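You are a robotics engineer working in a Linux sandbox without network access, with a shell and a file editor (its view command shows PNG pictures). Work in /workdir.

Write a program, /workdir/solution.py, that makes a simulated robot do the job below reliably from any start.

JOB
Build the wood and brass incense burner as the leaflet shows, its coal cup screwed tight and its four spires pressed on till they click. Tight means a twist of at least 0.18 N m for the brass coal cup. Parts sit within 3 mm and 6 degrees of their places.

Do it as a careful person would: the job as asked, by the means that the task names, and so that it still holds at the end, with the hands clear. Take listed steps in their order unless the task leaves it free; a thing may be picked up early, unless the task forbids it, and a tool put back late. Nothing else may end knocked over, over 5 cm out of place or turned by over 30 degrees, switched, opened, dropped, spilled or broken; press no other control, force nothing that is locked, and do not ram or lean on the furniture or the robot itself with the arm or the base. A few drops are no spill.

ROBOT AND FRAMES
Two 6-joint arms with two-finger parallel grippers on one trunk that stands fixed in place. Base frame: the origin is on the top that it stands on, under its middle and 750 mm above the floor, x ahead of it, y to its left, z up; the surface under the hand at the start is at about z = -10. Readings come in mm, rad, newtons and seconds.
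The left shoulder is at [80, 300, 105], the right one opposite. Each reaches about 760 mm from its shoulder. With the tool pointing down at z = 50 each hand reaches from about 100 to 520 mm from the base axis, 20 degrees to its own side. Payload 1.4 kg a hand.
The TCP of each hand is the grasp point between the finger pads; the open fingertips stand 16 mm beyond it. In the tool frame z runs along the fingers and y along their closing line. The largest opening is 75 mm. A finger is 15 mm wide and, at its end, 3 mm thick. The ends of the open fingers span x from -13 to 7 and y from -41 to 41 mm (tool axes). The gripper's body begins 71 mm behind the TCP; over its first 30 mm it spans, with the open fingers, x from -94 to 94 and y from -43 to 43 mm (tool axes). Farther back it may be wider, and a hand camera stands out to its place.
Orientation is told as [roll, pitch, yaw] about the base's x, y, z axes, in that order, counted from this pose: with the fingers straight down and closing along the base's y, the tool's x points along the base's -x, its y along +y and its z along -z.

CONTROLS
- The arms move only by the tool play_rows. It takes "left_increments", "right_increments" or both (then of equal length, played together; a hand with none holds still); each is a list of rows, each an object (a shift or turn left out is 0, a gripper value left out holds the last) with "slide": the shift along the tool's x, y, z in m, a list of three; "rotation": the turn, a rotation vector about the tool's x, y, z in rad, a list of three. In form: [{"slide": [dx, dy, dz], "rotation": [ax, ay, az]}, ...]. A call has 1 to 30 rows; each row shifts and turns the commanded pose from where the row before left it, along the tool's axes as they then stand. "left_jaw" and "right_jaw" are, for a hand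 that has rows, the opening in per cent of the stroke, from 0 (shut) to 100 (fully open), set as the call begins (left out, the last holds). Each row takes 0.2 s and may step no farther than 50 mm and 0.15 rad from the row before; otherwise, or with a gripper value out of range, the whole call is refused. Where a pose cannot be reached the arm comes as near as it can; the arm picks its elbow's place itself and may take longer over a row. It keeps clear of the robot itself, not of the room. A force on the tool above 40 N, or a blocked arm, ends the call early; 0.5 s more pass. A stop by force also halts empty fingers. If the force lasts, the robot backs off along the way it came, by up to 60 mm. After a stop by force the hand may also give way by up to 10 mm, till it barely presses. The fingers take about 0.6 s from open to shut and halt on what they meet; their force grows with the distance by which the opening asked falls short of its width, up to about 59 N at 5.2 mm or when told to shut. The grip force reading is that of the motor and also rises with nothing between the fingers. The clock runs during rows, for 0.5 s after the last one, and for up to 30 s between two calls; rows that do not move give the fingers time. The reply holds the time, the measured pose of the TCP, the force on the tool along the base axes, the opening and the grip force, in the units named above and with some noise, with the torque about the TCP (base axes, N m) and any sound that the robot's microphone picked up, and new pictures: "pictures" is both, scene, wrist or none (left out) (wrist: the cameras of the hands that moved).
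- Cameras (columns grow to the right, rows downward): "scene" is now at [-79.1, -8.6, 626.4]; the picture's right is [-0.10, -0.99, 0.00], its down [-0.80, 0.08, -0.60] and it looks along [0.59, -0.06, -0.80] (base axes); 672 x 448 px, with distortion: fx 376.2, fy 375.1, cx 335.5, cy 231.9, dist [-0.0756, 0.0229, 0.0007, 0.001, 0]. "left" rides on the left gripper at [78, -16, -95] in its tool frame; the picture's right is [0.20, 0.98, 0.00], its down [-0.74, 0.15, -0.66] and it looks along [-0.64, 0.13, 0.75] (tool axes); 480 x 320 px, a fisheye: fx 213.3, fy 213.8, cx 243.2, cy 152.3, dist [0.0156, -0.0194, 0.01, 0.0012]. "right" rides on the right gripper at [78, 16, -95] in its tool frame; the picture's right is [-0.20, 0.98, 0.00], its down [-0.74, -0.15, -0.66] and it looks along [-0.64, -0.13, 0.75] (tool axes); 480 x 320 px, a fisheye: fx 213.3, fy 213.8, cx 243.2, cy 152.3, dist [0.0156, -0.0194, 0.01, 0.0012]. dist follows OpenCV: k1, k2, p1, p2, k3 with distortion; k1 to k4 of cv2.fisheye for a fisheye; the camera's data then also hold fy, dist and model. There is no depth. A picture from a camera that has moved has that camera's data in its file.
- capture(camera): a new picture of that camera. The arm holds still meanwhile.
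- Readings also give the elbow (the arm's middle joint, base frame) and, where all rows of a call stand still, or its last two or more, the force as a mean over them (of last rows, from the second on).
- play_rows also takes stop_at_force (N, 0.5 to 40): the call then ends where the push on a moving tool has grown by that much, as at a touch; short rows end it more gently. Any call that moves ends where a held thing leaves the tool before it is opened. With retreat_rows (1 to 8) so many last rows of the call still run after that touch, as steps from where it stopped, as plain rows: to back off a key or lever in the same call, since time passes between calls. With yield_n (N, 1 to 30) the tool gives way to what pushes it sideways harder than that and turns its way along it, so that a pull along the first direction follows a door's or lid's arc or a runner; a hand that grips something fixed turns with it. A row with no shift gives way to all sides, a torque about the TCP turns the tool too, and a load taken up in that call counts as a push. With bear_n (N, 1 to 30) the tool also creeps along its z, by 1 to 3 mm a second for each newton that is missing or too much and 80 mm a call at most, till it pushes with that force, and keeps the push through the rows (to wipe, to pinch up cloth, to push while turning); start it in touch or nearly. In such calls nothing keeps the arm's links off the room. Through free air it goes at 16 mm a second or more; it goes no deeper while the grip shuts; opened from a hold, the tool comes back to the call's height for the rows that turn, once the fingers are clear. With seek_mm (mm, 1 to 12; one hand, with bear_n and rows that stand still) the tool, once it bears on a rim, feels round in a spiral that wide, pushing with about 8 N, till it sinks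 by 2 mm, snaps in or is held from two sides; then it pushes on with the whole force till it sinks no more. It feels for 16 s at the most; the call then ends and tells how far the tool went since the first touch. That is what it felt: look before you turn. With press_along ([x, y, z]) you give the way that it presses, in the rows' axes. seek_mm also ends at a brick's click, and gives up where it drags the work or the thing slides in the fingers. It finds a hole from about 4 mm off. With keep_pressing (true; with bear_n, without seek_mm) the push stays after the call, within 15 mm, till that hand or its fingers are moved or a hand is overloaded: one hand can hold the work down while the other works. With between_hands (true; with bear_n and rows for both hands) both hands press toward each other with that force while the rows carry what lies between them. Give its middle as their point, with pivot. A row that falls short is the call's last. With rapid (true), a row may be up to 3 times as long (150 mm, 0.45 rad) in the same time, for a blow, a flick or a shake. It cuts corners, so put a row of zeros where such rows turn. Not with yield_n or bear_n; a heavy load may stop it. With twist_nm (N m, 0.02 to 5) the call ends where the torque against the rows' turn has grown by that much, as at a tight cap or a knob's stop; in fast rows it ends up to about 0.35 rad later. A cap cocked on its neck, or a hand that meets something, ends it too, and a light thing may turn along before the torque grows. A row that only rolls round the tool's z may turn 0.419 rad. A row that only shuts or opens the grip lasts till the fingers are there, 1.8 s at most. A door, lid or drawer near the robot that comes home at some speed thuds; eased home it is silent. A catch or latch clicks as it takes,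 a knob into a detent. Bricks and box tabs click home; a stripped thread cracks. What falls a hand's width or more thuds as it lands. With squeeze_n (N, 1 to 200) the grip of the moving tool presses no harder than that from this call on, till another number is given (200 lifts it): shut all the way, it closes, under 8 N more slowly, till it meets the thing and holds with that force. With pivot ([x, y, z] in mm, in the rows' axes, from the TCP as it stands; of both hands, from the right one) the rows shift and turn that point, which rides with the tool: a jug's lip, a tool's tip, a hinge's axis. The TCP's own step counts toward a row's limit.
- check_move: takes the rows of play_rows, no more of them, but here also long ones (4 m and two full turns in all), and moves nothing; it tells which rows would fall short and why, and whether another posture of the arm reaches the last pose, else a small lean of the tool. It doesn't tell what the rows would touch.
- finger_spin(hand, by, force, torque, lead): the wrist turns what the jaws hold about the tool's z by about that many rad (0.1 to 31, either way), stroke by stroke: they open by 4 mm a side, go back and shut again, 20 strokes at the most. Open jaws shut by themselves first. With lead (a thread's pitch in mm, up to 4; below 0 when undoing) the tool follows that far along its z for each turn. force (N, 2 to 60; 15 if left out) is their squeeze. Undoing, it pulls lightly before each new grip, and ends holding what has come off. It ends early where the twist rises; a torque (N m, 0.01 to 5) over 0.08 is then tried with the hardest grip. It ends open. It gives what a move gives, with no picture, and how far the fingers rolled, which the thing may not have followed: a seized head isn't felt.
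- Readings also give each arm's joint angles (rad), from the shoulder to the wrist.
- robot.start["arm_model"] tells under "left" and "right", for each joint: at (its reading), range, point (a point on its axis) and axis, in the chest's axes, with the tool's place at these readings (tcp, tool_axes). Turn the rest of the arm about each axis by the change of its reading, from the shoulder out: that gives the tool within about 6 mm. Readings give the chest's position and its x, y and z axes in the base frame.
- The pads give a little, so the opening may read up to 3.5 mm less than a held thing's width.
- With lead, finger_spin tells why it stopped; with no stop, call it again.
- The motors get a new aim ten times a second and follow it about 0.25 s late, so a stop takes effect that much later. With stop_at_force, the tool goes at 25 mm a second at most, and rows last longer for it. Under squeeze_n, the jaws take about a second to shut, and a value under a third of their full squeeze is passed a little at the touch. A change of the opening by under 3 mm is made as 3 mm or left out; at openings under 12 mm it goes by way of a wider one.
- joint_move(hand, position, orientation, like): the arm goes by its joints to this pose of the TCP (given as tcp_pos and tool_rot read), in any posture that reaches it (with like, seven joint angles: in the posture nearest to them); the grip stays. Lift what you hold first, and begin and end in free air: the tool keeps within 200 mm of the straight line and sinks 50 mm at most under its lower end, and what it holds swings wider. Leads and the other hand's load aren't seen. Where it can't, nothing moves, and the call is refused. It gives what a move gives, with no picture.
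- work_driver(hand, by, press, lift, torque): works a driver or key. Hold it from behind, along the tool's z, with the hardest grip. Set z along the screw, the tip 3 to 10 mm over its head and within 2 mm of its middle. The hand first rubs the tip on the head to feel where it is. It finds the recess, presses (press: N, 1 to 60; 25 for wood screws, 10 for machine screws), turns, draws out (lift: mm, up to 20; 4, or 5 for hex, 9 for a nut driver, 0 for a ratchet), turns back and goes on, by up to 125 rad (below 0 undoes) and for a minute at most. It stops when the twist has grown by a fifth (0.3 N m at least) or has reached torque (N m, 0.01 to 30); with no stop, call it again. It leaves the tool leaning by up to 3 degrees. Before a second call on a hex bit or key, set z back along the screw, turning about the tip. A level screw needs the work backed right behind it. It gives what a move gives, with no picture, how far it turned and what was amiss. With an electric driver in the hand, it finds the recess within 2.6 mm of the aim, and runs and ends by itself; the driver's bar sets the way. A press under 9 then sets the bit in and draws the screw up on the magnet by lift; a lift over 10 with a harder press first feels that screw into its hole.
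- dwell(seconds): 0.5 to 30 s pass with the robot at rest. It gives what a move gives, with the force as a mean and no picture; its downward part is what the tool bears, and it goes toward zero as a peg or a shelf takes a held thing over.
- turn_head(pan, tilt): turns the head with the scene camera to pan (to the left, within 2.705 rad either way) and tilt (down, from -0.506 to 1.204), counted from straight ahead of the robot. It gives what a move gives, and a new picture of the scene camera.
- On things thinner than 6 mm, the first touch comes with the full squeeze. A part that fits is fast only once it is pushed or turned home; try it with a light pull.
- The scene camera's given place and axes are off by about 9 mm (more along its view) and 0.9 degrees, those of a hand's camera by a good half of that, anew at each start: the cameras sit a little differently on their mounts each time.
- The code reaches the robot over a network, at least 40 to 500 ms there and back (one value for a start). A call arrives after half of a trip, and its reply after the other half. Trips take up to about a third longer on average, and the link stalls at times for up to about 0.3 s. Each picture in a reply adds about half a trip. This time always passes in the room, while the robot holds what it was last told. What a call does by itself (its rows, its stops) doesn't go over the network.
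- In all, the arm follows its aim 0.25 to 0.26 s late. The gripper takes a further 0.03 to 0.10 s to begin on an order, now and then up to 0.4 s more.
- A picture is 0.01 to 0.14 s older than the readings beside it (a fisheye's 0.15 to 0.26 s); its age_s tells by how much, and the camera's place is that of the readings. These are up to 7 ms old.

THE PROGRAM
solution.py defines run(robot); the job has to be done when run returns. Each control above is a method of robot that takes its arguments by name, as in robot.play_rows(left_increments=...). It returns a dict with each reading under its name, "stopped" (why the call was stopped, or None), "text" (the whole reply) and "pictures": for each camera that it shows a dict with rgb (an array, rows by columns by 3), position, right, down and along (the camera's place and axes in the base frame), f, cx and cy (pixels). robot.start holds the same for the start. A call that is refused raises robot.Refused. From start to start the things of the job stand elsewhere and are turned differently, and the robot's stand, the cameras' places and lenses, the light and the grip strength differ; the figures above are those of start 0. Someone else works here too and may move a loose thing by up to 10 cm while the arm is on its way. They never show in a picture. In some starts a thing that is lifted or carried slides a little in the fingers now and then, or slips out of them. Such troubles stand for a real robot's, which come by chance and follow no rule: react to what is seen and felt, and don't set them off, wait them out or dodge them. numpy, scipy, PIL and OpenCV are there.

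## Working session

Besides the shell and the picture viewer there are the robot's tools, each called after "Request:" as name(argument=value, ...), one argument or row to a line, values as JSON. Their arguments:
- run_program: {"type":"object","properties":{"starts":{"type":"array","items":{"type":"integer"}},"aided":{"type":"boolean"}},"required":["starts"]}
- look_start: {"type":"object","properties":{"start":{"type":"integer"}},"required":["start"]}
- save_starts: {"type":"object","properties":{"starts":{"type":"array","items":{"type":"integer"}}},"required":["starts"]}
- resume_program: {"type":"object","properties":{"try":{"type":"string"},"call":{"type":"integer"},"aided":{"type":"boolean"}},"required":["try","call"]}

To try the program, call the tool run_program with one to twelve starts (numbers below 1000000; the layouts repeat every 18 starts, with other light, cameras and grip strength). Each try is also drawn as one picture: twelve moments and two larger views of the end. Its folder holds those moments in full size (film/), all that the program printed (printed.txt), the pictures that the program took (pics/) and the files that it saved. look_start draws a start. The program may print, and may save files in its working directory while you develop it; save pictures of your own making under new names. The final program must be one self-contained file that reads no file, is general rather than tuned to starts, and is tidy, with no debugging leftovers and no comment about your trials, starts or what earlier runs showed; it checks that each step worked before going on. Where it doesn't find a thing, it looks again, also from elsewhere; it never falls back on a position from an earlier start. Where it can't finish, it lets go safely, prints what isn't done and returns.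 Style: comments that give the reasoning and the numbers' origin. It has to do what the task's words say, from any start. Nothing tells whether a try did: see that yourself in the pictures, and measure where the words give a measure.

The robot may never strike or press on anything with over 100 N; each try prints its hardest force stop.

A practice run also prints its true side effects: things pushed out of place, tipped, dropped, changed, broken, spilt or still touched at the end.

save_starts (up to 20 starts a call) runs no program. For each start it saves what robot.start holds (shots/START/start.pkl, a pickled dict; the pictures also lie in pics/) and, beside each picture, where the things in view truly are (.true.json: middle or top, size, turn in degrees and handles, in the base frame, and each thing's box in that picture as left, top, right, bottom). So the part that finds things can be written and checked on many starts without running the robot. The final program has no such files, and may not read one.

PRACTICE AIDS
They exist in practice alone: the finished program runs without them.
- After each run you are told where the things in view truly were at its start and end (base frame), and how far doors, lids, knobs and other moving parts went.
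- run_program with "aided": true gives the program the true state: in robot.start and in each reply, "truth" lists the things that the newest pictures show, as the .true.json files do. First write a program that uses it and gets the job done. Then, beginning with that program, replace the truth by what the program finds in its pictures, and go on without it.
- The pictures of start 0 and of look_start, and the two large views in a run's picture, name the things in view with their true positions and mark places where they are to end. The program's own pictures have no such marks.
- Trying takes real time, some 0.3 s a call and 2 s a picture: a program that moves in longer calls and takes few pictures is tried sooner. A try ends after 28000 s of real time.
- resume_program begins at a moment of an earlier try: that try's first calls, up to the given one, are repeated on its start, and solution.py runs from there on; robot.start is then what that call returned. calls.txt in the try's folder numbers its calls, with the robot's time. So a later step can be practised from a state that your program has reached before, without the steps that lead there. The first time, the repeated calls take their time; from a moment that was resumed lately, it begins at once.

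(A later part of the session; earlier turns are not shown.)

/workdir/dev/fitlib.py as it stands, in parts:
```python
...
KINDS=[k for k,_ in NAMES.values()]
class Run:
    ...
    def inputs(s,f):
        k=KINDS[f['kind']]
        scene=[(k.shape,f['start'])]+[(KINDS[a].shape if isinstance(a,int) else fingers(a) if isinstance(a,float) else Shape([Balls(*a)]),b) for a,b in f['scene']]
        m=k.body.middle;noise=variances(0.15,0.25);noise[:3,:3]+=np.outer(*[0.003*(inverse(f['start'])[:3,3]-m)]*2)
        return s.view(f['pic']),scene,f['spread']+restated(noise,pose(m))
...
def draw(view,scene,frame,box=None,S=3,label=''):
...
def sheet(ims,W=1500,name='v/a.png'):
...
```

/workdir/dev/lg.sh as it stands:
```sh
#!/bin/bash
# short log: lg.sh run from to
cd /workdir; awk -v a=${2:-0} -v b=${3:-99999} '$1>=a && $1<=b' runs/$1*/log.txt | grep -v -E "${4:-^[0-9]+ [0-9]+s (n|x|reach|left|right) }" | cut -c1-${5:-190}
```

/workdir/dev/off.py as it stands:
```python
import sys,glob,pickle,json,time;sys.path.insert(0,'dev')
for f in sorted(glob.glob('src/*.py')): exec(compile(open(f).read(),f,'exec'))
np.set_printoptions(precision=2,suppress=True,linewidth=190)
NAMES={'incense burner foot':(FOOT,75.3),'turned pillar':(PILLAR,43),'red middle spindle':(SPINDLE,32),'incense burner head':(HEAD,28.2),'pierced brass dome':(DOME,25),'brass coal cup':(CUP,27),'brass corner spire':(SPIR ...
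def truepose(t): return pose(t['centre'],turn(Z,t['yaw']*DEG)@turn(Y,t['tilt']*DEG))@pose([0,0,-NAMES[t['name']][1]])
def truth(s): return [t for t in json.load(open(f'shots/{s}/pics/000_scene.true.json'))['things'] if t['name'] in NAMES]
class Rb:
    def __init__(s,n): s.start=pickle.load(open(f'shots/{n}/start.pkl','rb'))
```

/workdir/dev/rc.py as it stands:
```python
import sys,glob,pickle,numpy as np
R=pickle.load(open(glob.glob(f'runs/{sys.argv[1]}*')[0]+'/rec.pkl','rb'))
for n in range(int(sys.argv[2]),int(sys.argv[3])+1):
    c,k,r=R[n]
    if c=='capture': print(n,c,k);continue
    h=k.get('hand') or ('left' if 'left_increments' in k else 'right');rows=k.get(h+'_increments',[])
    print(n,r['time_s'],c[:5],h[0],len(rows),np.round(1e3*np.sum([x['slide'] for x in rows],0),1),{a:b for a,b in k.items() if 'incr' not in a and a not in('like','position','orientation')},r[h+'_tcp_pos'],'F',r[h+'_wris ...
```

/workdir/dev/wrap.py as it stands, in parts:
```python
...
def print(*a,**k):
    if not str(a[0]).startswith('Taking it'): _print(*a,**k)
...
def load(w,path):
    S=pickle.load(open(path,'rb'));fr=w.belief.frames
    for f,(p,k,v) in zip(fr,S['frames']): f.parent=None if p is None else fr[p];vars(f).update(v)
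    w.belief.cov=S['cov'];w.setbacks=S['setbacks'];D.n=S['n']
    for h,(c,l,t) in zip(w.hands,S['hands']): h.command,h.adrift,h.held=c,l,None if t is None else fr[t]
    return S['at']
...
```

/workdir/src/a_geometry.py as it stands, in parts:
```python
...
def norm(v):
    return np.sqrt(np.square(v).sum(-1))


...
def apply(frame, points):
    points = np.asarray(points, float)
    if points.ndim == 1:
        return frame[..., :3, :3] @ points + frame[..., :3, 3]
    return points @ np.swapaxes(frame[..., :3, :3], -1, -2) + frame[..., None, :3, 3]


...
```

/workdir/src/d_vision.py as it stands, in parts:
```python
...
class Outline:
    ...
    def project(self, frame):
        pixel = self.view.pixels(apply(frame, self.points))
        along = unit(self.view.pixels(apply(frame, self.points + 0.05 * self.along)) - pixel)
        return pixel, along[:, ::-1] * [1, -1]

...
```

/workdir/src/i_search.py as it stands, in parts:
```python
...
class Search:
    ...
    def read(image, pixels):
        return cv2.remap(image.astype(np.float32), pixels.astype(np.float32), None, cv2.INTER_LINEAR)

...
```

```bash
cd /workdir && dev/lg.sh 028_start43 525 640 '^[0-9]+ [0-9]+s (left|right) ' 150 | grep -v "^[0-9]* [0-9]*s n .*" ; echo; dev/lg.sh 028_start50 538 590 '^[0-9]+ [0-9]+s (left|right|reach) ' 150
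```

```text
525 908s   pic120 r: head+82(1.7,-0.7) cup+71(0.7,0.1)
525 908s ADVANCE spire
525 908s plan spire3 left 1.26 None 0.24
530 921s   pic121 l: spire2+97(3.0,0.6) spire3+90(0.4,-0.6)
532 923s   pic122 l: spire2+97(1.2,0.2) spire3+92(0.5,-0.4)
534 925s   pic123 l: spire2+97(1.6,0.1) spire3+91(0.4,-0.3)
534 925s reach 0 [0.9 0. 0.1] push [ 0. -0.4 -1.6]
535 928s grasp left spire3 tilt 89.72 push [-0. -0.2 -1.6] tz -8 -10 F [-1.2 0.3 -2.2] w 14.1
537 930s   pic124 l: spire3+86(0.9,-0.1)
537 930s place left spire3 
538 938s TRUE spir(318,-191,334 y114 t2)
539 942s TRUE spir(279,-354,189 y114 t1)
541 943s   pic125 l: head+92(10.8,3.8) pilla1+52(0.1,-0.1) cup+66(0.6,-0.3) spire3-16
542 943s   pic126 s: foot+89(0.2,-0.1) head+80(0.0,0.0) pilla3+67(0.1,-0.0) cup+75(0.0,-0.0)
546 948s reach 4 [0.5 0.8 1.9] push [-0.4 1. -0.1]
547 948s   pic127 l: head+92(0.4,0.0) pilla1+79(0.1,-0.0) cup+65(0.2,-0.1) spire3-23
551 953s reach 4 [ 0.3 -0.1 0.3] push [-0.4 1.1 0.1]
551 953s lower off [-0.2 -0.2 11.2] [-0.2 -0.3 0. ] push [-0.4 1.1 0.1] tz -22 -50 F [-0.4 0.6 -0.4] w 13.8 sd [0.9 1. 1.3 0.6 1. 2. ]
573 981s lowered None off [0.7 0.7 6. ] [-0.2 -0.4 0.1] push [-1.2 3.8 -3.1] tz -52 -20 F [-1.5 2.7 -2.4] w 13.8
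574 981s   pic128 l: head+94(1.5,-0.4) pilla1+65(0.1,-0.1) spire3-20
575 985s x (0,) off [1.6 0.2 9.7] [-0.1 -0.7 0. ] push [-0.3 0.9 -0.2] tz -32 -20 F [-0. -0.4 0.6] w 13.8
581 990s reach 6 [ 0.5 -0.2 0.2] push [-1.3 3.5 0. ]
581 990s lower off [-0.4 -0.4 11.3] [ 0.1 -0.2 -0.1] push [-1.3 3.5 0. ] tz -27 -40 F [-1. 1.4 -0.8] w 13.8 sd [0.8 1.2 1.5 0.6 1.1 2. ]
601 1016s lowered None off [ 0.1 -0.5 8.1] [-0. -0.4 -0.1] push [-0.2 1.1 -3.1] tz -57 40 F [-2.2 6.8 -4.1] w 13.8
602 1016s   pic129 l: head+95(0.9,-0.4) pilla1+61(0.1,-0.0) spire3-19
603 1019s x (0,) off [ 0.9 1.2 10.3] [ 0.1 -0.7 0.1] push [-0.5 1.4 -0.3] tz -33 -20 F [ 0.6 -0.3 -0.3] w 13.8
609 1025s reach 6 [-0.3 -0.1 0. ] push [ 1.2 -3.3 -0.3]
609 1025s lower off [-0. 0.3 11.5] [-0.1 0.2 0. ] push [ 1.2 -3.3 -0.3] tz -12 10 F [ 0.4 -1.8 -0. ] w 13.8 sd [0.8 1.2 1.5 0.6 1.2 2. ]
628 1050s lowered None off [ 0.5 -0.6 2.3] [-0.1 -0.5 -0. ] push [ 1.1 -3.7 -3. ] tz 91 10 F [ 2.1 -2.3 -2.9] w 13.8
629 1052s TRUE spir(279,-359,178 y115 t1)
632 1055s   pic130 l: head+87(2.1,0.6) pilla1+64(0.0,-0.0) cup-42 spire3-42
633 1055s   pic131 s: foot+89(0.1,-0.1) head+76(0.0,0.1) pilla3+47(0.0,0.0) cup+70(0.0,-0.0)
633 1055s MISHAP the spire is not where it was
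633 1055s DISENGAGE
635 1059s   pic132 l: head+87(0.0,0.1) pilla1+50(0.0,-0.0) cup-32
636 1059s   pic133 s: foot+90(0.0,-0.0) head+77(0.0,0.0) holde+67(0.1,-0.0) pilla3+53(0.0,0.0) cup+71(0.0,-0.0) spire0+98(0.0,0.0) spire1+84(0.0,0.0) 
636 1059s adopt spire3 [196.6 -11.8 7.3] 90 False
636 1059s hover [ 282.6 -356.8 80. ]

538 856s ADVANCE spire
538 856s plan spire1 left 2.74 None 0.2
543 875s   pic94 l: spire1+96(1.6,-0.5)
545 877s   pic95 l: spire1+98(0.5,0.5)
547 879s   pic96 l: spire1+80(0.2,0.5)
548 883s grasp left spire1 tilt 64.05 push [ 0.7 -0.4 -1.6] tz -5 -10 F [ 0.6 -0.5 0.3] w 14.1
550 885s   pic97 l: spire1+69(0.1,0.0)
550 885s place left spire1 
551 896s TRUE spir(427,183,196 y-174 t55)
552 903s TRUE spir(347,34,195 y144 t1)
554 904s   pic98 l: head+92(0.3,0.0) pilla3+100(0.6,-0.3) cup+95(0.1,0.1) spire2+95(0.5,0.2) spire1+58(0.1,0.2)
555 904s   pic99 s: foot+86(0.2,0.1) head+87(0.1,0.1)
557 906s   pic100 l: head+93(0.2,-0.1) pilla0+76(0.1,0.0) pilla1+95(0.3,-0.1) pilla3+99(0.1,-0.0) cup+93(0.1,-0.0) spind+92(0.0,-0.0) spire2+88(0.0,-0
562 912s lower off [ 0.1 0.2 10.8] [ 0.1 -0.2 -0.2] push [-0.5 0.5 0.3] tz -42 20 F [-0.7 0.8 -0.6] w 14.1 sd [1.1 0.8 1.1 0.5 1. 2. ]
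563 914s n off [ 0.2 0.4 10.3] [-0. -0.1 -0. ] push [ 0. 0. -0.2] tz -17 20 F [-0.1 0.3 0.4] w 14.1
564 915s n off [-0.4 -0.4 9.4] [ 0. 0. -0.1] push [ 0.9 -0.8 -0.9] tz 4 0 F [ 0.4 -0.7 -0.8] w 14.1
565 916s n off [-0.1 -0.1 7.5] [ 0. -0.1 -0.1] push [ 1. -1. -1.1] tz 42 30 F [-0. 0.5 -0.1] w 14.1
566 918s n off [0.7 0.1 7.2] [ 0. -0.4 -0.1] push [ 1.3 -1.3 -1.5] tz 91 0 F [ 0.2 0.1 -0.8] w 14.1
567 919s n off [ 1.3 -0.2 6.3] [-0.1 -0.5 0.3] push [ 0.9 -0.8 -1.4] tz 12 -30 F [ 0.4 0.9 -1.7] w 14.1
568 920s n off [ 1.4 -0.2 6.2] [-0. -0.8 0.2] push [ 0.6 -0.4 -1.5] tz -62 -40 F [-0. -0.5 -3.3] w 14.1
569 922s n off [0.6 1. 2.3] [ 0. -0.1 -0. ] push [-0.5 0.2 -0.8] tz -3 40 F [-0.3 0.5 0.3] w 14.1
570 923s n off [ 0.8 -0.2 1.5] [ 0. -0.1 -0.1] push [ 0.2 -0.2 -1.4] tz -10 -20 F [-0.1 -0.6 -2.6] w 14.1
571 924s n off [ 1.3 -0.2 1.6] [ 0.1 -0.5 0. ] push [ 0.6 -0.7 -2. ] tz -7 -40 F [-0.3 -0.5 -1.6] w 14.1
572 926s n off [ 1.3 -0.1 1.3] [ 0.1 -0.4 0.1] push [ 1.2 -1.2 -2.7] tz -18 -10 F [ 0.7 -1.4 -2.2] w 14.1
573 927s n off [1.3 0.7 1.2] [-0.1 -0.5 0. ] push [ 1.7 -1.8 -3.3] tz 4 40 F [ 1.6 -1.3 -3.8] w 14.1
573 927s lowered None off [1.3 0.7 1.2] [-0.1 -0.5 0. ] push [ 1.7 -1.8 -3.3] tz 4 40 F [ 1.6 -1.3 -3.8] w 14.1
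574 928s TRUE spir(347,33,176 y144 t0)
577 932s   pic101 l: head+96(0.6,-0.2) cup+94(0.0,0.1) spire1+87(0.2,0.0) spire2+84(0.1,0.1)
577 932s ADVANCE spire
577 932s sits spire1 False [-104.6 -0.3 1.2] 0.51
577 932s plan spire1 right 3.17 None 0.08
582 945s   pic102 r: foot+82(3.4,0.8) head+73(0.6,0.6) pilla0+76(0.1,0.1) pilla1-0 pilla3+79(0.0,0.1) cup+64(0.1,-0.1) spire1+0(0.3,-0.0) spire2+81(0.
584 948s   pic103 r: foot+80(1.1,0.3) head+74(0.2,-0.1) pilla0+90(0.1,0.1) pilla1-0 pilla3+87(0.1,0.0) cup+54(0.1,-0.1) spire1+61(0.0,0.1) spire2+59(0
586 951s   pic104 r: foot+79(0.5,0.1) head+81(0.3,-0.3) pilla0+82(0.1,0.1) pilla1-0 pilla3+88(0.0,0.0) cup+61(0.1,-0.1) spire1-27 spire2-6
586 951s MISHAP the spire is not where it was
586 951s DISENGAGE
589 956s   pic105 r: foot+77(1.3,0.1) head+71(0.1,0.1) pilla0+90(0.1,0.1) pilla1+0(0.1,-0.0) pilla3+78(0.1,0.1) cup+50(0.1,-0.0) spire2+81(0.1,-0.1)
590 956s   pic106 s: foot+85(0.2,0.0) head+75(0.2,0.3) holde+96(0.4,0.6) cup+58(0.0,-0.0) dome+98(0.4,0.2) spire0+93(0.1,0.0) spire2+91(0.0,0.0) spire
590 956s hover [346.5 23.9 80. ]
```

```bash
cd /workdir && cat > dev/sp1.py <<'E'
exec(open('dev/fitlib.py').read())
ims=[]
for a in sys.argv[2:]:
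    run,ps=a.split(':');R=Run(run if '_' in run or len(run)==3 else '028_start'+run);K=globals()[sys.argv[1]]
    for p in map(int,ps.split(',')):
        fs=[f for f in R.fits if f['pic']==p and KINDS[f['kind']] is K]
        if not fs: continue
        f=min(fs,key=lambda f:norm(f['start'][:3,3]));v,sc,sp=R.inputs(f)
        c=v.project(apply(f['end'],K.body.middle)[None])[0];c=np.ravel(c)[:2];r=int(K.body.extent*250/norm(f['end'][:3,3]))+14
        box=np.r_[np.maximum(c-r,0),c+r].astype(int);S=max(1,110//r)
        ims.append(draw(v,sc,f['end'],box,S,f'{run[-2:]}:{p}'))
        raw=cv2.resize((255*np.clip(v.colour[box[1]:box[3],box[0]:box[2],::-1],0,1)**.6).astype(np.uint8),None,fx=S,fy=S,interpolation=cv2.INTER_CUBIC);ims.append(np.ascontiguousarray(raw[::-1,::-1] if v.fisheye else raw))
sheet(ims)
E
python3 dev/sp1.py SPIRE 43:124,125,127,128,130,132 50:97,98,100,101,102,103,104,105; cat src/d_vision.py
```

```text
# --------------------------------------------------------------------------------------
# Vision: the edges that the shapes should show are matched with those in a picture.
# --------------------------------------------------------------------------------------

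class View:
    """A picture with its lens, in colours relative to the lit table."""

    def __init__(self, picture):
        self.focal = np.array([picture['f'], picture.get('fy', picture['f'])])
        self.centre = np.array([picture['cx'], picture['cy']])
        self.fisheye = picture.get('model') == 'fisheye'
        self.dist = np.array(picture.get('dist', np.zeros(5)), float)
        axes = np.array([picture['right'], picture['down'], picture['along']]).T
        self.given = pose(picture['position'], rot(rotvec(axes)))
        rgb = picture['rgb'].astype(np.float32)
        self.size = np.array(rgb.shape[1::-1])
        # The pale table is the largest bright area below the horizon, so it serves as white.
        grid = np.mgrid[:self.size[0]:6, :self.size[1]:6].reshape(2, -1).T
        fall = self.rays(grid) @ self.given[2, :3]
        low = rgb[tuple(grid[fall <= max(-0.2, np.percentile(fall, 20))].T[::-1])]
        self.white = np.median(low[low.sum(1) >= 0.7 * np.percentile(low.sum(1), 95)], 0)
        self.colour = cv2.GaussianBlur(rgb / np.maximum(self.white, 1), (0, 0), 0.7)
        self.confirmed = set()  # the frames that it has shown to be where they are believed

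    def pixels(self, points):
        """Where points, given in the camera's axes, appear."""
        x, y, z = np.moveaxis(points, -1, 0)
        k = self.dist
        if self.fisheye:
            r = np.maximum(np.hypot(x, y), 1e-9)
            a = np.arctan2(r, z)
            scale = a * np.polyval([*k[3::-1], 1], a * a) / r
            return np.stack([x * scale, y * scale], -1) * self.focal + self.centre
        z = np.maximum(z, 0.5 * np.hypot(x, y))  # the polynomial fails far outside the picture
        x, y = x / z, y / z
        r2 = x * x + y * y
        scale = np.polyval([k[4], k[1], k[0], 1], r2)
        return np.stack([x * scale + 2 * k[2] * x * y + k[3] * (r2 + 2 * x * x),
                         y * scale + 2 * k[3] * x * y + k[2] * (r2 + 2 * y * y)],
                        -1) * self.focal + self.centre

    def rays(self, pixels):
        """Unit directions, in the camera's axes, of an array of pixels."""
        flat = (np.asarray(pixels, float) - self.centre) / self.focal
        if not self.fisheye and len(flat):
            flat = cv2.undistortPoints(flat.reshape(-1, 1, 2), np.eye(3), self.dist)[:, 0]
            return unit(np.c_[flat, np.ones(len(flat))])
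        a = bent = np.maximum(norm(flat), 1e-9)
        for _ in range(4):
            a = bent / np.polyval([*self.dist[3::-1], 1], np.minimum(a * a, 2.5))
        return np.c_[flat * (np.sin(a) / bent)[:, None], np.cos(a)]

    def shows(self, pixels, border=3):
        inside = ((pixels > border) & (pixels < self.size - 1 - border)).all(-1)
        if self.fisheye:  # its picture is a disc as wide as the frame
            inside &= norm(pixels - self.centre) < self.size[0] / 2 - 8 - border
        return inside

    def sample(self, pixels):
        where = np.moveaxis(pixels, -1, 0)[::-1]
        return np.stack([ndimage.map_coordinates(self.colour[..., c], where, order=1, mode='nearest')
                         for c in range(3)], -1)


def trace(scene, rays):
    """Depth, material and number of the first thing on each ray.

    A scene is a list of (shape, pose in the camera's frame)."""
    depth = np.full(len(rays), np.inf)
    material, owner = np.full(len(rays), TABLE), np.full(len(rays), -1)
    for number, (shape, frame) in enumerate(scene):
        eye, local = inverse(frame)[:3, 3], rays @ frame[:3, :3]
        for body in shape.bodies:
            reach = body.trace(eye, local)
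            first = reach < depth
            depth[first], material[first], owner[first] = reach[first], body.material, number
    return depth, material, owner


class Outline:
    """The visible edges of the first thing of a scene, with the colour step expected at each."""

    def __init__(self, view, scene):
        self.view = view
        shape, frame = scene[0]
        eye = inverse(frame)[:3, 3]
        # A mark is of no use if it looks thin, or is seen so flatly that the varnish outshines it.
        self.points, self.along, middles = np.split(shape.marks[:, :9], 3, axis=1)
        pixel, across = self.project(frame)
        broad = ((view.pixels(apply(frame, middles)) - pixel) * across).sum(1) > 1.8
        normals = unit(np.cross(self.along, middles - self.points))
        marks = shape.marks[broad & ((normals * unit(eye - middles)).sum(1) > 0.3)]
        found = [(marks[:, :3], marks[:, 3:6])] + [body.edges(eye) for body in shape.bodies]
        self.points, self.along = map(np.vstack, zip(*found))
        pixel, across = self.project(frame)
        # Blur makes edge points less than two pixels apart say the same.
        cells = np.c_[pixel // 2, np.round(across), norm(apply(frame, self.points)) // 8]
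        chosen = np.unique(cells, axis=0, return_index=True)[1]
        chosen = chosen[view.shows(pixel[chosen])]
        # Rays just beside an edge tell whether it is hidden and what lies on its two sides.
        # Those further out tell whether another edge is so near that blur would merge them.
        beside = pixel[chosen] + np.array([-0.3, 0.3, -2.0, 2.0])[:, None, None] * across[chosen]
        depth, material, owner = (a.reshape(4, len(chosen)) for a
                                  in trace(scene, view.rays(beside.reshape(-1, 2))))
        keep = ((depth[:2].max(0) > norm(apply(frame, self.points[chosen])) - 1)
                & (owner[:2] == 0).any(0) & (material[:2] == material[2:]).all(0))
        marked = chosen < len(marks)
        material[:2, marked] = marks[chosen[marked], 9:].T
        self.points, self.along = self.points[chosen[keep]], self.along[chosen[keep]]
        sides, own = material[:2, keep], owner[:2, keep] == 0
        self.outward = 1.0 * own[0] - own[1]
        # Other edges show only by their shading, which also decides if wood is the darker side.
        # Brass beside wood mirrors it.
        self.wooden = (sides == WOOD).any(0)
        self.plain = (sides[0] != sides[1]) & ~(self.wooden & np.isin(sides, (FINGER, RED, BRASS)).any(0))
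        if shape.bodies[0].material == BRASS:  # broad, steep flanks fade into what they mirror
            flare = (self.points[:, :2] * self.along[:, :2]).sum(1) * self.along[:, 2]
            self.plain &= (flare < -0.1) | (self.along[:, 2] == 0) | (norm(self.points[:, :2]) < 12)
        # Behind an edge with nothing known there lies the pale table or the dark room.
        self.open = 1.0 * (sides[1] == TABLE) - (sides[0] == TABLE)
        steps = np.diff(COLOURS[[sides, np.where(sides == TABLE, ROOM, sides)]], axis=1)[:, 0]
        # Brass mirrors light and dark, so only its hue counts.
        self.steps = unit(steps - steps.mean(2, keepdims=True) * (sides == BRASS).any(0)[:, None])

    def project(self, frame):
        pixel = self.view.pixels(apply(frame, self.points))
        along = unit(self.view.pixels(apply(frame, self.points + 0.05 * self.along)) - pixel)
        return pixel, along[:, ::-1] * [1, -1]

    def flow(self, frame):
        """How the edge points' pixels change with a small motion of the thing: n x 2 x 6."""
        pixels = [self.view.pixels(apply(nudged(frame, step), self.points))
                  for step in 1e-4 * np.eye(7, 6)]
        return np.stack(pixels[:6] - pixels[6], -1) / 1e-4

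    def slide(self, frame, spread):
        """The shift in the picture that fits best, given its covariance."""
        pixel, across = self.project(frame)
        reach = int(min(3.5 * np.sqrt(spread.diagonal().max()), 60)) + 1
        smooth = np.pad(cv2.GaussianBlur(self.view.colour, (0, 0), 1.2),
                        [(reach + 4, reach + 4)] * 2 + [(0, 0)], 'edge')
        dx, dy = (cv2.Sobel(smooth, -1, *d) / 8 for d in ((1, 0), (0, 1)))
        dark = smooth[..., 1] < DARK
        chosen = np.flatnonzero(self.plain)
        shifts = np.mgrid[-reach:reach + 1, -reach:reach + 1].T
        score = np.zeros(shifts.shape[:2])
        for i in chosen[::1 + len(chosen) // 120]:
            here, behind = (np.s_[v:v + 2 * reach + 1, u:u + 2 * reach + 1] for u, v in
                            np.round([pixel[i], pixel[i] + 3 * self.open[i] * across[i]]).astype(int) + 4)
            step = np.where(dark[behind][..., None], self.steps[1][i], self.steps[0][i])
            gx, gy = (dx[here] * step).sum(2), (dy[here] * step).sum(2)
            size = np.maximum(gx * across[i, 0] + gy * across[i, 1]
                              - abs(gx * across[i, 1] - gy * across[i, 0]), 0)
            score += size / (size + 0.04)
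        score *= 1 - ((shifts @ inverse(spread)) * shifts).sum(2) / 50
        return shifts.reshape(-1, 2)[score.argmax()]

    def match(self, frame, reach):
        """Find each edge in the picture within reach pixels of where the pose puts it."""
        pixel, self.across = self.project(frame)
        offsets = np.arange(-reach - 3, reach + 3.1, 0.5)
        colours = self.view.sample(pixel[:, None] + offsets[:, None] * self.across[:, None])
        slope = (colours[:, 7:-3] - colours[:, 3:-7]) / 2
        dark = np.where(self.open[:, None] > 0, colours[:, 10:, 1], colours[:, :-10, 1]) < DARK
        step = np.where(dark[..., None], self.steps[1][:, None], self.steps[0][:, None])
        plain = self.plain[:, None] & ~(dark & (self.wooden & (self.open != 0))[:, None])
        size = np.where(plain, (slope * step).sum(2), norm(slope))
        size = np.maximum(size - 0.008, 0)  # grain gives slopes of about this much a pixel
        before, here, after = size[:, :-2], size[:, 1:-1], size[:, 2:]
        offsets = offsets[6:-6]
        peaks = here / (here + 0.05) * ((here >= before) & (here > after))
        best = (np.arange(len(pixel)), (peaks * np.exp(-0.5 * (offsets / reach) ** 2)).argmax(1))
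        bend = np.minimum(before[best] - 2 * here[best] + after[best], -1e-6)
        offset = offsets[best[1]] + np.clip(0.25 * (before[best] - after[best]) / bend, -0.3, 0.3)
        self.found = pixel + offset[:, None] * self.across
        self.strength, self.trust = peaks[best], np.where(plain[:, 1:-1][best], 1, 0.5)

    def misses(self, frame):
        """How far the matched edges lie from where a pose puts them, in pixels."""
        return ((self.view.pixels(apply(frame, self.points)) - self.found) * self.across).sum(1)

    def quality(self, frame):
        """The share of the edges, above all the plain ones, that lie where they belong."""
        self.match(frame, 2)
        met = (abs(self.misses(frame)) < 1) & (self.strength > 0.25 * self.trust)
        return float(np.average(met, weights=self.trust ** 2))


class Fit:
    """The pose in which the first thing of a scene has its edges on those of the picture.

    The spread is the covariance of its pose, as a small motion: first before, then after."""

    def __init__(self, view, scene, spread):
        shape, start = scene[0]
        self.start, self.prior = start, spread
        self.frame, self.spread, self.quality = start, spread, 0.0
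        self.outline = Outline(view, scene)
        if not self.visible():
            return
        flow = self.outline.flow(start)
        doubt = np.sqrt(np.einsum('npi,ij,npj->n', flow, spread, flow).mean())  # in pixels
        if doubt > 1.5 and self.outline.plain.mean() > 0.25:
            mean = flow.mean(0)
            wander = mean @ spread @ mean.T + np.eye(2)
            shift = self.outline.slide(start, wander)
            self.frame = nudged(start, spread @ mean.T @ inverse(wander) @ shift)
        for reach in (6, 4, 3, 2, 2)[0 if doubt > 4 else 2:]:
            self.outline = Outline(view, [(shape, self.frame)] + scene[1:])
            if not self.visible():
                return
            self.outline.match(self.frame, reach)
            self.settle(reach / 4)
        self.quality = self.outline.quality(self.frame)

    def visible(self):
        return np.where(self.outline.plain, 1, 0.25).sum() >= 12

    def shift(self):
        return motion(self.start, self.frame)

    def surprise(self):
        """The square of how many standard deviations the fit lies from where it began."""
        return self.shift() @ inverse(self.prior) @ self.shift()

    def evidence(self, spread):
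        """The log likelihood of the edges found, but for a constant, had this been the spread."""
        pull = inverse(self.spread) @ self.shift()
        known = inverse(self.spread) - inverse(self.prior) + inverse(spread)
        return (pull @ inverse(known) @ pull - np.linalg.slogdet(known @ spread)[1]) / 2

    def settle(self, tolerance):
        """Least squares that let stray edges go. A seventh unknown is how much blur and
        glare swell the whole outline (0.2 px); an edge point counts as good to 0.45 px."""
        outline = self.outline
        slopes = np.c_[np.einsum('np,npi->ni', outline.across, outline.flow(self.frame)),
                       outline.outward]
        weights = outline.trust * (outline.strength / 0.45) ** 2
        prior, swell = np.eye(7) / 0.2 ** 2, 0.0
        prior[:6, :6] = inverse(self.prior)
        for _ in range(4):
            misses = outline.misses(self.frame) + swell * outline.outward
            weighted = slopes.T * weights / (1 + (misses / tolerance) ** 2) ** 2
            after = inverse(weighted @ slopes + prior)
            step = -after @ (weighted @ misses + prior @ np.r_[self.shift(), swell])
            self.frame, swell = nudged(self.frame, step[:6]), swell + step[6]
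        self.spread = after[:6, :6]

Traceback (most recent call last):
  File "/workdir/dev/sp1.py", line 9, in <module>
    c=v.project(apply(f['end'],K.body.middle)[None])[0];c=np.ravel(c)[:2];r=int(K.body.extent*250/norm(f['end'][:3,3]))+14
      ^^^^^^^^^
AttributeError: 'View' object has no attribute 'project'
```

View /workdir/v/a.png

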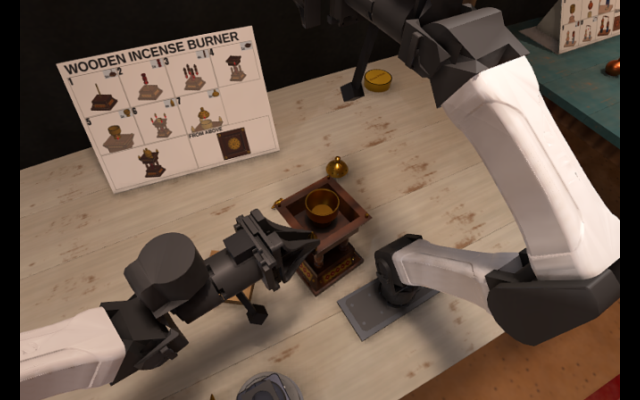

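```bash
cd /workdir && sed -i 's/v.project(/v.pixels(/' dev/sp1.py && python3 dev/sp1.py SPIRE 43:124,125,127,128,130,132 50:97,98,100,101,102,103,104,105
```

```text
Traceback (most recent call last):
  File "/workdir/dev/sp1.py", line 12, in <module>
    raw=cv2.resize((255*np.clip(v.colour[box[1]:box[3],box[0]:box[2],::-1],0,1)**.6).astype(np.uint8),None,fx=S,fy=S,interpolation=cv2.INTER_CUBIC);ims.append(np.ascontiguousarray(raw[::-1,::-1] if v.fisheye else raw))
cv2.error: OpenCV(4.12.0) /io/opencv/modules/imgproc/src/resize.cpp:4208: error: (-215:Assertion failed) !ssize.empty() in function 'resize'
```

View /workdir/v/a.png

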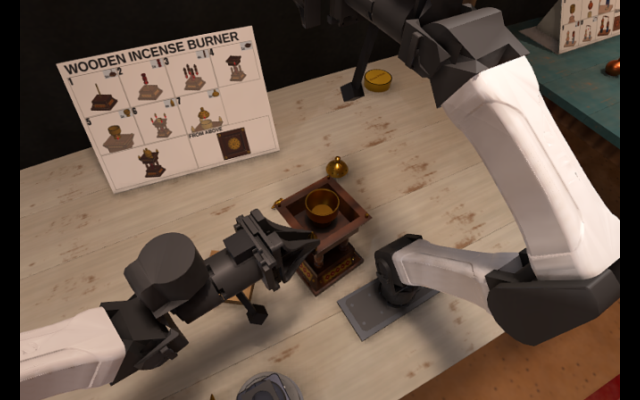

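```bash
cd /workdir && sed -i "s/ and KINDS\[f\['kind'\]\] is K\]/ and KINDS[f['kind']] is K and R.view(p).shows(R.view(p).pixels(f['end'][:3,3]))]/; s/key=lambda f:norm(f\['start'\]\[:3,3\])/key=lambda f:norm(f['start'][:3,3]-[0,0,140])/" dev/sp1.py && python3 dev/sp1.py SPIRE 43:124,125,127,128,130,132 50:97,98,100,101,102,103,104,105 && echo ok
```

```text
ok
```

View /workdir/v/a.png

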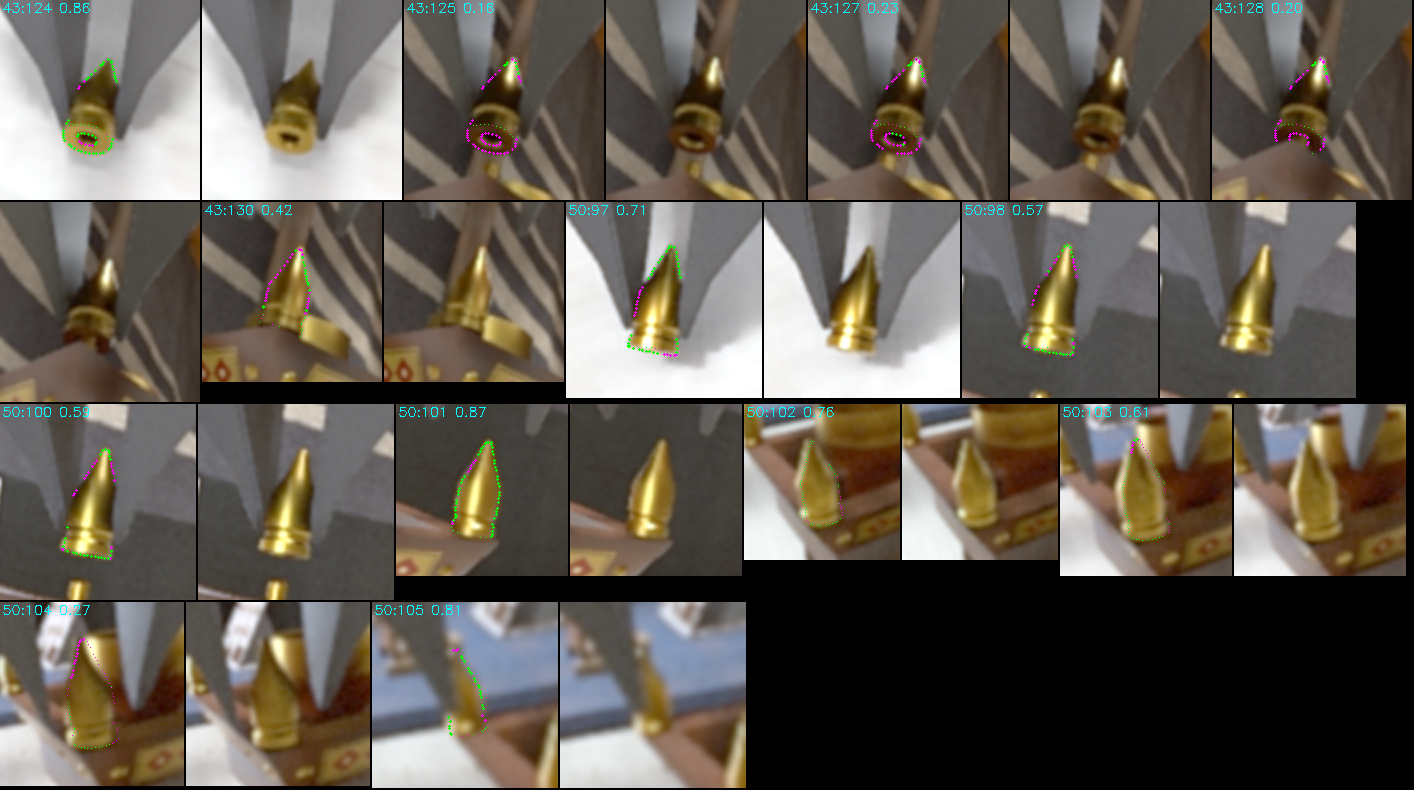

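```bash
cd /workdir && python3 dev/rc.py 028_start41 433 440 j | cut -c1-260; tail -3 runs/028_start41/screw.txt | cut -c1-300; dev/lg.sh 028_start41 400 463 '^[0-9]+ [0-9]+s (left|right|n|x) ' 170; echo; dev/lg.sh 028_start53 392 425 '' 170
```

```text
433 capture {'camera': 'left'}
434 631.5 play_ l 5 [0. 0. 0.] {'squeeze_n': 30, 'left_jaw': 0.0} [308.6, -62.3, 182.1] F [0.4, -0.3, 0.2] T [0.16, -0.06, 0.01] w 52.9 28.5  [1.11, 0.513, 0.0, 0.986, 1.375, 2.18, 1.18]
435 633.9 play_ l 9 [32.3 14.8 20.3] {} [307.2, -62.2, 180.3] F [0.5, -3.7, 10.7] T [0.1, 0.12, 0.28] w 52.9 28.0  [1.079, 0.325, 0.0, 1.295, 1.023, 2.023, 0.733]
436 637.7 play_ l 16 [63.9 22.4 36.1] {} [306.3, -58.5, 172.4] F [-1.1, -0.1, 20.0] T [-0.1, -0.19, 0.17] w 53.1 27.6  [1.063, 0.297, 0.0, 1.361, 0.965, 1.965, 0.618]
437 639.5 play_ l 6 [-25.3  -4.5 -14.7] {} [307.1, -59.6, 176.6] F [-2.5, 0.0, 13.3] T [-0.13, -0.16, 0.35] w 52.9 27.7  [1.045, 0.264, 0.0, 1.396, 0.909, 1.901, 0.513]
438 643.1 play_ l 14 [57.4 16.1 29.3] {} [302.6, -60.6, 150.1] F [0.7, -2.0, -2.1] T [0.11, -0.04, 0.04] w 52.0 30.3  [1.025, 0.278, 0.0, 1.463, 0.857, 1.799, 0.421]
439 643.8 play_ l 1 [2.4 0.6 1.2] {} [302.8, -61.9, 148.9] F [-0.2, 1.4, -1.4] T [-0.14, 0.17, 0.05] w 52.0 30.2  [1.026, 0.281, 0.0, 1.466, 0.848, 1.799, 0.417]
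440 645.4 play_ l 3 [0. 0. 0.] {'left_jaw': 97.33333333333333} [303.1, -61.0, 151.0] F [-0.5, 0.2, 3.7] T [0.06, -0.06, 0.05] w 69.5 0.0  [1.026, 0.274, 0.0, 1.468, 0.848, 1.803, 0.417]
8:70,227 8:50,70 8:90,129 8:80,89 8:30,73 8:90,12 0:-10,-105
8:110,138 9:120,81 10:30,54 8:80,177 8:100,206 8:70,191 0:40,-8
8:280,296 23:170,283 16:350,324 8:250,568 21:450,552 8:-70,-234 
409 591s   pic74 l: head+91(1.2,0.4)
410 592s reach 1 [0.9 0.6 0. ] push [-0.3 0.1 -0.6]
421 610s   pic75 l: head+90(0.4,-0.4)
422 611s reach 1 [-0.7 -0.7 -0.2] push [-0.4 -0.1 -0.4]
433 629s   pic76 l: head+92(0.3,-0.0)
433 629s reach 0 [-0.4 -1. -1.5] push [-0.2 0. -0.5]
438 643s !! {'stopped': 'stopped in row 14 (left hand): the force on the tool passed its limit at 40 N (the readings are from after the stop); the commanded pose is now t
438 643s TRUE foot(312,-70,68 y-129 t1) pill(269,-73,78 y-115 t1) pill(315,-112,79 y-85 t1) pill(308,-27,77 y-115 t1) head(311,-68,138 y139 t1) cup(310,-68,159 y-17 t1)
438 643s MISHAP the left arm stopped: stopped in row 14 (left hand): the force on the tool passed its limit at 40 N (the readings are from after the stop); the commanded 
440 645s TRUE head(312,-70,136 y139 t0) cup(312,-71,157 y-17 t0)
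442 647s TRUE spin(311,-70,77 y28 t0)
442 647s   pic77 l: foot+95(2.3,0.4) head+78(1.8,2.5) pilla1+73(0.1,0.0) cup+68(0.8,-0.6)
442 647s DISENGAGE
444 652s ADVANCE coal cup
444 652s sits cup True [-0. -0. 0.9] 0.89
449 663s   pic78 r: head+90(1.0,2.7) cup+55(0.5,0.4)
451 665s   pic79 r: head+93(1.0,0.1) cup+68(0.2,0.2)
453 667s   pic80 r: head+93(0.7,0.1) pilla3+94(0.4,0.2) cup+77(0.1,0.2)
453 667s reach 0 [-0.2 0.3 -0.3] push [ 0.4 0.4 -0.9]
454 670s grasp right cup tilt 38.22 push [ 0.2 0.2 -2. ] tz 19 -10 F [ 1.5 -0.7 -0.6] w 54.0
456 673s TRUE foot(311,-67,66 y-142 t0) pill(269,-61,77 y-128 t0) pill(305,-109,77 y-98 t0) pill(317,-25,77 y-128 t0) spin(311,-67,77 y16 t0) head(311,-66,136 y127 t0) cu
462 684s   pic81 r: head-12 cup-29
463 684s   pic82 s: foot+94(3.7,-1.1) head+93(0.2,0.2) cup+0(0.2,0.0)
463 684s ADVANCE spire
463 684s plan spire0 left 2.11 None 0.22

393 660s   pic75 r: foot-16 head-12 pilla0-10 cup-10
394 660s   pic76 s: foot-27 head-18 cup-0
394 660s ADVANCE spire
394 660s plan spire1 right 1.94 None 0.26
397 668s   pic77 r: holde+90(1.7,-1.1) dome+99(0.4,-0.2) spire0+96(0.2,0.1) spire1+84(0.3,0.1)
399 671s   pic78 r: holde+90(1.5,0.1) dome+100(0.5,-0.2) spire0+88(0.3,-0.1) spire1+100(0.2,0.1)
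401 673s   pic79 r: holde+56(0.1,-0.0) dome+100(0.4,-0.1) spire0+96(0.2,-0.1) spire1+77(0.1,0.1)
403 678s grasp right spire1 tilt 77.09 push [-0.1 -0.6 -2.3] tz -15 0 F [ 0.6 -0.2 -0.8] w 13.8
405 681s   pic80 r: spire1+78(0.1,0.1)
405 681s place right spire1 
406 688s TRUE spir(343,-97,204 y-175 t4)
407 690s TRUE spir(332,-138,204 y-177 t0)
409 691s   pic81 r: head-11 cup-0 spire1+57(0.1,-0.1)
410 691s   pic82 s: foot-27
410 691s MISHAP the foot is not where it was
410 691s DISENGAGE
411 691s   pic83 r: spire1+58(0.1,-0.1)
412 691s   pic84 r: spire1+67(0.0,-0.1)
413 691s   pic85 s: holde+84(0.7,0.5) dome+97(0.2,0.0) spire0+100(0.1,-0.0) spire2+100(0.1,-0.0) spire3+86(0.2,0.1)
413 691s hover [ 298.4 -211. 24.3]
413 691s MISHAP no hand can look there
414 702s TRUE spir(348,-299,446 y179 t16)
417 706s   pic86 s:
418 706s   pic87 s: holde+85(0.1,0.0) dome+98(0.1,0.1) spire0+100(0.0,0.0) spire2+100(0.1,-0.0) spire3+97(0.0,0.0) foot+87(3.2,-1.0)
418 706s adopt foot [ 296.3 -210.5 26.7] 0 True
419 710s   pic88 s:
419 710s ADVANCE spire
419 710s place right spire1 
420 716s TRUE spir(351,-257,203 y-133 t0)
422 717s   pic89 r: head+84(1.1,-0.7) cup-24 spire1+48(0.0,0.0)
423 717s   pic90 s: foot+85(0.0,0.0) head+89(0.1,0.1) cup+0(0.3,-0.2)
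425 720s   pic91 r: head+90(0.1,-0.3) cup-28 spire1+48(0.0,0.0)
```

```bash
cd /workdir && for d in runs/028*; do echo "$d: $(tail -2 $d/screw.txt | tr '\n' '|' | rev | cut -c1-150 | rev)"; grep -o "TRUE.*foot([^)]*)" $d/log.txt | grep -o "foot([^)]*)" | tr '\n' ' '; python3 - $d <<'E'
import sys,pickle
r=pickle.load(open(sys.argv[1]+'/start.pkl','rb'));print('start',[(t['centre'],t['yaw']) for t in r['truth'] if 'foot' in t['name']])
E
done
```

```text
runs/028_start36: 
start [([413.0, -102.0, 69.0], -170.0)]
runs/028_start37: 
start [([307.0, -35.0, 70.0], 91.0)]
runs/028_start41: 
foot(312,-70,68 y-129 t1) foot(311,-67,66 y-142 t0) start [([309.0, -65.0, 66.0], -129.0)]
runs/028_start42: 
foot(199,-213,69 y7 t0) start [([202.0, -214.0, 69.0], 9.0)]
runs/028_start43: 
start [([309.0, -425.0, 69.0], -23.0)]
runs/028_start45: 
foot(379,13,75 y-66 t0) start [([376.0, 10.0, 75.0], -66.0)]
runs/028_start46: 
foot(399,230,68 y135 t0) start [([402.0, 228.0, 68.0], 135.0)]
runs/028_start47: 
foot(329,-57,69 y-88 t0) start [([330.0, -54.0, 69.0], -92.0)]
runs/028_start48: 
foot(325,-92,70 y-40 t0) foot(321,-96,69 y-34 t0) start [([323.0, -90.0, 69.0], -40.0)]
runs/028_start50: 
foot(395,90,68 y5 t0) start [([399.0, 91.0, 68.0], 2.0)]
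runs/028_start52: 
start [([212.0, -26.0, 71.0], 105.0)]
runs/028_start53: 
foot(291,-204,73 y-78 t0) foot(299,-200,73 y-93 t0) foot(293,-207,74 y-87 t0) start [([297.0, -208.0, 73.0], -71.0)]bash: rev: command not found
bash: rev: command not found
bash: rev: command not found
bash: rev: command not found
bash: rev: command not found
bash: rev: command not found
bash: rev: command not found
bash: rev: command not found
bash: rev: command not found
bash: rev: command not found
bash: rev: command not found
bash: rev: command not found
tail: cannot open 'runs/028_start45/screw.txt' for reading: No such file or directory
bash: rev: command not found
bash: rev: command not found
bash: rev: command not found
bash: rev: command not found
bash: rev: command not found
bash: rev: command not found
bash: rev: command not found
bash: rev: command not found
bash: rev: command not found
bash: rev: command not found
bash: rev: command not found
bash: rev: command not found
```

```bash
cd /workdir && for d in runs/028*; do [ -f $d/screw.txt ] && echo "${d: -2}: $(tr '\n' '|' < $d/screw.txt | tail -c 170)"; done; python3 dev/rc.py 028_start53 378 392 j | cut -c1-220;  python3 dev/rc.py 028_start41 454 459 j | cut -c1-220; dev/lg.sh 028_start53 370 394 'xxx' 110
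```

```text
36: 8:20,177 8:0,113 8:0,78 0:40,-2|8:80,155 8:70,202 8:90,148 8:60,203 8:20,194 8:100,8 0:0,-13|8:150,231 12:180,196 15:130,187 11:160,257 13:140,249 12:620,523 8:-430,-358 
37: |8:40,208 8:90,189 8:40,162 8:110,206 9:50,139 8:80,135 0:-70,54|8:10,201 8:100,134 8:80,203 8:190,224 16:160,354 13:220,259 18:160,290 13:210,330 18:370,349 8:-150,-217 
41: 90,129 8:80,89 8:30,73 8:90,12 0:-10,-105|8:110,138 9:120,81 10:30,54 8:80,177 8:100,206 8:70,191 0:40,-8|8:280,296 23:170,283 16:350,324 8:250,568 21:450,552 8:-70,-234 
42: :50,-50|8:20,72 8:30,12 8:0,93 8:10,100 8:120,34 0:40,-80|10:30,51 8:100,-67 8:90,90 8:130,135 11:140,183 0:70,-9|12:240,135 20:300,220 25:230,236 19:390,305 8:-260,-353 
43:  8:60,210 8:-10,193 8:80,116 0:30,70|8:100,203 8:50,128 8:70,104 8:30,194 8:130,209 11:180,136 0:80,92|15:-10,116 10:180,333 15:260,347 22:290,441 24:490,422 8:-210,-239 
46: 8:70,-12 0:10,6|8:30,82 8:50,111 8:60,41 8:-10,77 8:70,32 8:-30,216 0:30,27|8:40,176 8:40,99 8:150,159 12:230,181 19:160,229 13:180,311 15:150,185 12:460,424 8:-190,-489 
47: 5 8:-10,76 8:10,-57 0:80,-81|8:50,92 8:80,134 8:100,127 8:110,138 9:230,218 19:180,264 15:280,286 23:180,237 0:110,29|16:230,350 19:320,475 27:290,466 24:450,557 8:0,-97 
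48: 8:30,-2 8:60,-30 0:40,-85|8:10,46 8:30,40 8:80,66 8:40,26 8:90,-20 8:90,-23 8:130,110 0:80,50|11:100,133 8:190,183 16:20,-19 11:290,303 24:280,405 23:540,590 8:-240,-408 
50: ,53 8:60,71 8:0,55 8:130,115 11:60,144 8:30,131 0:50,-47|8:110,74 9:100,101 8:170,92 14:40,172 10:110,161 9:130,214 0:70,103|11:230,232 19:280,309 23:410,428 8:-190,-390 
52: 8:70,-163 8:70,-116 0:-20,-126|8:-20,65 8:10,4 8:100,-64 8:60,-32 8:110,-73 9:50,-61 8:-10,-177 0:-20,-163|8:110,-44 9:100,113 8:100,124 8:280,155 23:510,317 8:-140,-350 
53: ,149 8:20,183 0:80,134|8:60,232 8:210,280 18:150,325 12:230,378 19:170,339 14:350,457 29:290,386 24:120,327 17:90,344 12:120,275 0:40,157|10:340,515 28:390,626 8:-50,106 
378 630.4 play_ r 8 [35.4 -9.7 15.1] {} [292.9, -207.0, 178.2] F [0.6, -1.6, 22.3] T [0.29, -0.19, 0.29] w 54.3 27.9  [0.473, -0.267, 0.0, 1.855, 1.18, 1.854, 0.579]
379 631.9 play_ r 4 [-14.4   7.9  -6.9] {} [292.9, -206.0, 172.0] F [2.3, -0.8, 14.6] T [0.12, -0.14, 0.12] w 54.8 29.7  [0.483, -0.232, 0.0, 1.847, 1.21, 1.89, 0.703]
380 633.8 play_ r 5 [-17.9   9.8  -9.4] {} [291.9, -205.6, 171.6] F [1.3, -2.6, 6.3] T [0.29, -0.16, 0.09] w 54.5 29.2  [0.496, -0.208, 0.0, 1.826, 1.253, 1.925, 0.824]
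381 635.6 play_ r 5 [-13.8  13.2  -8.5] {} [289.0, -201.6, 170.3] F [-1.4, -2.4, 1.7] T [0.18, -0.26, 0.12] w 53.2 28.2  [0.536, -0.12, 0.0, 1.749, 1.403, 2.002, 1.197]
382 637.6 play_ r 6 [-19.8   8.3 -13.9] {} [290.5, -201.7, 171.4] F [-0.2, 0.1, -2.1] T [0.02, 0.03, 0.04] w 53.2 27.9  [0.534, -0.117, 0.0, 1.742, 1.405, 2.005, 1.21]
383 638.8 play_ r 1 [0. 0. 0.] {'right_jaw': 100.0} [292.0, -204.9, 174.5] F [1.0, -1.0, -2.2] T [0.01, 0.05, 0.03] w 75.1 0.1  [0.534, -0.126, 0.0, 1.74, 1.405, 2.026, 1.21]
384 643.4 play_ r 19 [-0.2 -6.3 -0.3] {} [298.1, -209.5, 187.2] F [-1.3, 0.5, -0.5] T [0.01, -0.03, -0.04] w 75.1 0.0  [0.208, -0.159, 0.0, 1.726, 1.375, 1.103, -1.115]
385 capture {'camera': 'right'}
386 647.1 play_ r 5 [0. 0. 0.] {'squeeze_n': 30, 'right_jaw': 0.0} [292.4, -209.2, 186.8] F [-0.5, 0.5, 0.2] T [-0.07, -0.23, 0.01] w 53.7 28.3  [0.208, -0.159, 0.0, 1.726, 1.398, 1.094, -1.117]
387 649.1 play_ r 6 [23.  12.5 12.8] {} [297.0, -205.9, 185.6] F [1.2, -0.4, 7.9] T [0.03, -0.09, 0.34] w 53.2 26.5  [0.253, -0.253, 0.0, 1.82, 1.21, 1.208, -0.716]
388 652.1 play_ r 11 [46.8 16.3 20.7] {} [292.4, -209.7, 165.8] F [2.1, 1.8, 16.1] T [0.05, -0.28, 0.39] w 54.0 30.3  [0.271, -0.243, 0.0, 1.88, 1.178, 1.269, -0.616]
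389 655.5 play_ r 13 [-51.6 -21.8 -25.5] {} [290.3, -216.7, 170.1] F [-1.7, 0.8, -0.7] T [-0.1, -0.34, -0.05] w 52.9 27.7  [0.232, -0.197, 0.0, 1.819, 1.29, 1.206, -0.859]
390 656.5 play_ r 1 [-0.5 -2.9  1.6] {} [290.2, -216.1, 170.2] F [-0.8, -0.8, 0.0] T [-0.05, -0.29, -0.02] w 52.9 27.5  [0.237, -0.199, 0.0, 1.819, 1.288, 1.208, -0.86]
391 658.1 play_ r 3 [0. 0. 0.] {'right_jaw': 97.33333333333333} [290.4, -216.2, 170.1] F [0.1, 0.6, -0.5] T [0.02, -0.03, 0.03] w 72.9 0.0  [0.236, -0.197, 0.0, 1.819, 1.29, 1.208, -0.866]
392 660.3 play_ r 7 [ -9.6   1.2 -43.8] {} [286.7, -226.2, 212.8] F [0.1, 0.9, -1.4] T [0.01, -0.02, -0.03] w 72.9 0.1  [0.201, -0.166, 0.0, 1.614, 1.478, 1.206, -0.901]
454 669.6 play_ r 7 [0. 0. 0.] {'squeeze_n': 200, 'right_jaw': 0.0} [310.5, -69.6, 182.1] F [-1.5, 0.7, 0.6] T [-0.15, 0.03, -0.01] w 54.0 54.1  [0.841, -0.148, 0.0, 1.833, 0.833, 1.89, 0.473]
455 671.2 play_ r 5 [0. 0. 0.] {'squeeze_n': 30, 'right_jaw': 0.0} [310.2, -69.4, 182.1] F [0.8, 1.6, 2.0] T [-0.28, -0.01, -0.02] w 54.2 32.9  [0.843, -0.15, 0.0, 1.833, 0.833, 1.89, 0.473]
456 673.1 play_ r 7 [27.9 -6.6 10.6] {} [309.8, -65.1, 180.6] F [0.9, -1.1, 7.3] T [-0.12, 0.12, 0.25] w 54.2 33.7  [0.908, -0.028, 0.0, 1.695, 1.025, 2.082, 0.855]
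457 675.5 play_ r 9 [ 38.7 -13.2  16.6] {} [305.7, -63.9, 175.9] F [0.7, -0.8, 19.1] T [0.02, -0.09, 0.45] w 54.4 32.6  [0.925, 0.024, 0.0, 1.644, 1.114, 2.11, 0.984]
458 678.4 play_ r 9 [-36.3   8.3 -16.5] {} [311.7, -65.1, 178.2] F [0.2, 3.0, 7.1] T [-0.07, -0.14, -0.07] w 52.9 31.8  [0.89, -0.063, 0.0, 1.747, 0.946, 2.033, 0.742]
459 680.3 play_ r 7 [-28.1  13.7  -7.7] {} [312.8, -65.0, 179.4] F [-1.0, 0.6, 0.5] T [-0.34, 0.08, -0.14] w 52.9 31.8  [0.888, -0.065, 0.0, 1.749, 0.939, 2.037, 0.742]
370 614s   pic73 r: head+90(0.5,0.3) foot+90(0.1,0.0)
370 614s reach 0 [ 0.2 -0.1 -0.6] push [ 0.1 0.1 -0.2]
381 636s TRUE foot(291,-204,73 y-78 t0) pill(256,-180,84 y-168 t0) pill(268,-239,84 y-109 t0) pill(327,-227,84
385 643s   pic74 r: head-15 foot-10
385 643s reach 0 [ 0.7 0.1 -0.4] push [ 0.2 0.2 -0.2]
387 649s TRUE foot(299,-200,73 y-93 t0) pill(271,-168,84 y177 t0) pill(268,-228,84 y-124 t0) pill(331,-172,84 
389 656s TRUE foot(293,-207,74 y-87 t0) pill(262,-179,85 y-177 t1) pill(265,-239,85 y-118 t0) pill(322,-176,84
393 660s   pic75 r: foot-16 head-12 pilla0-10 cup-10
394 660s   pic76 s: foot-27 head-18 cup-0
394 660s ADVANCE spire
394 660s plan spire1 right 1.94 None 0.26
```

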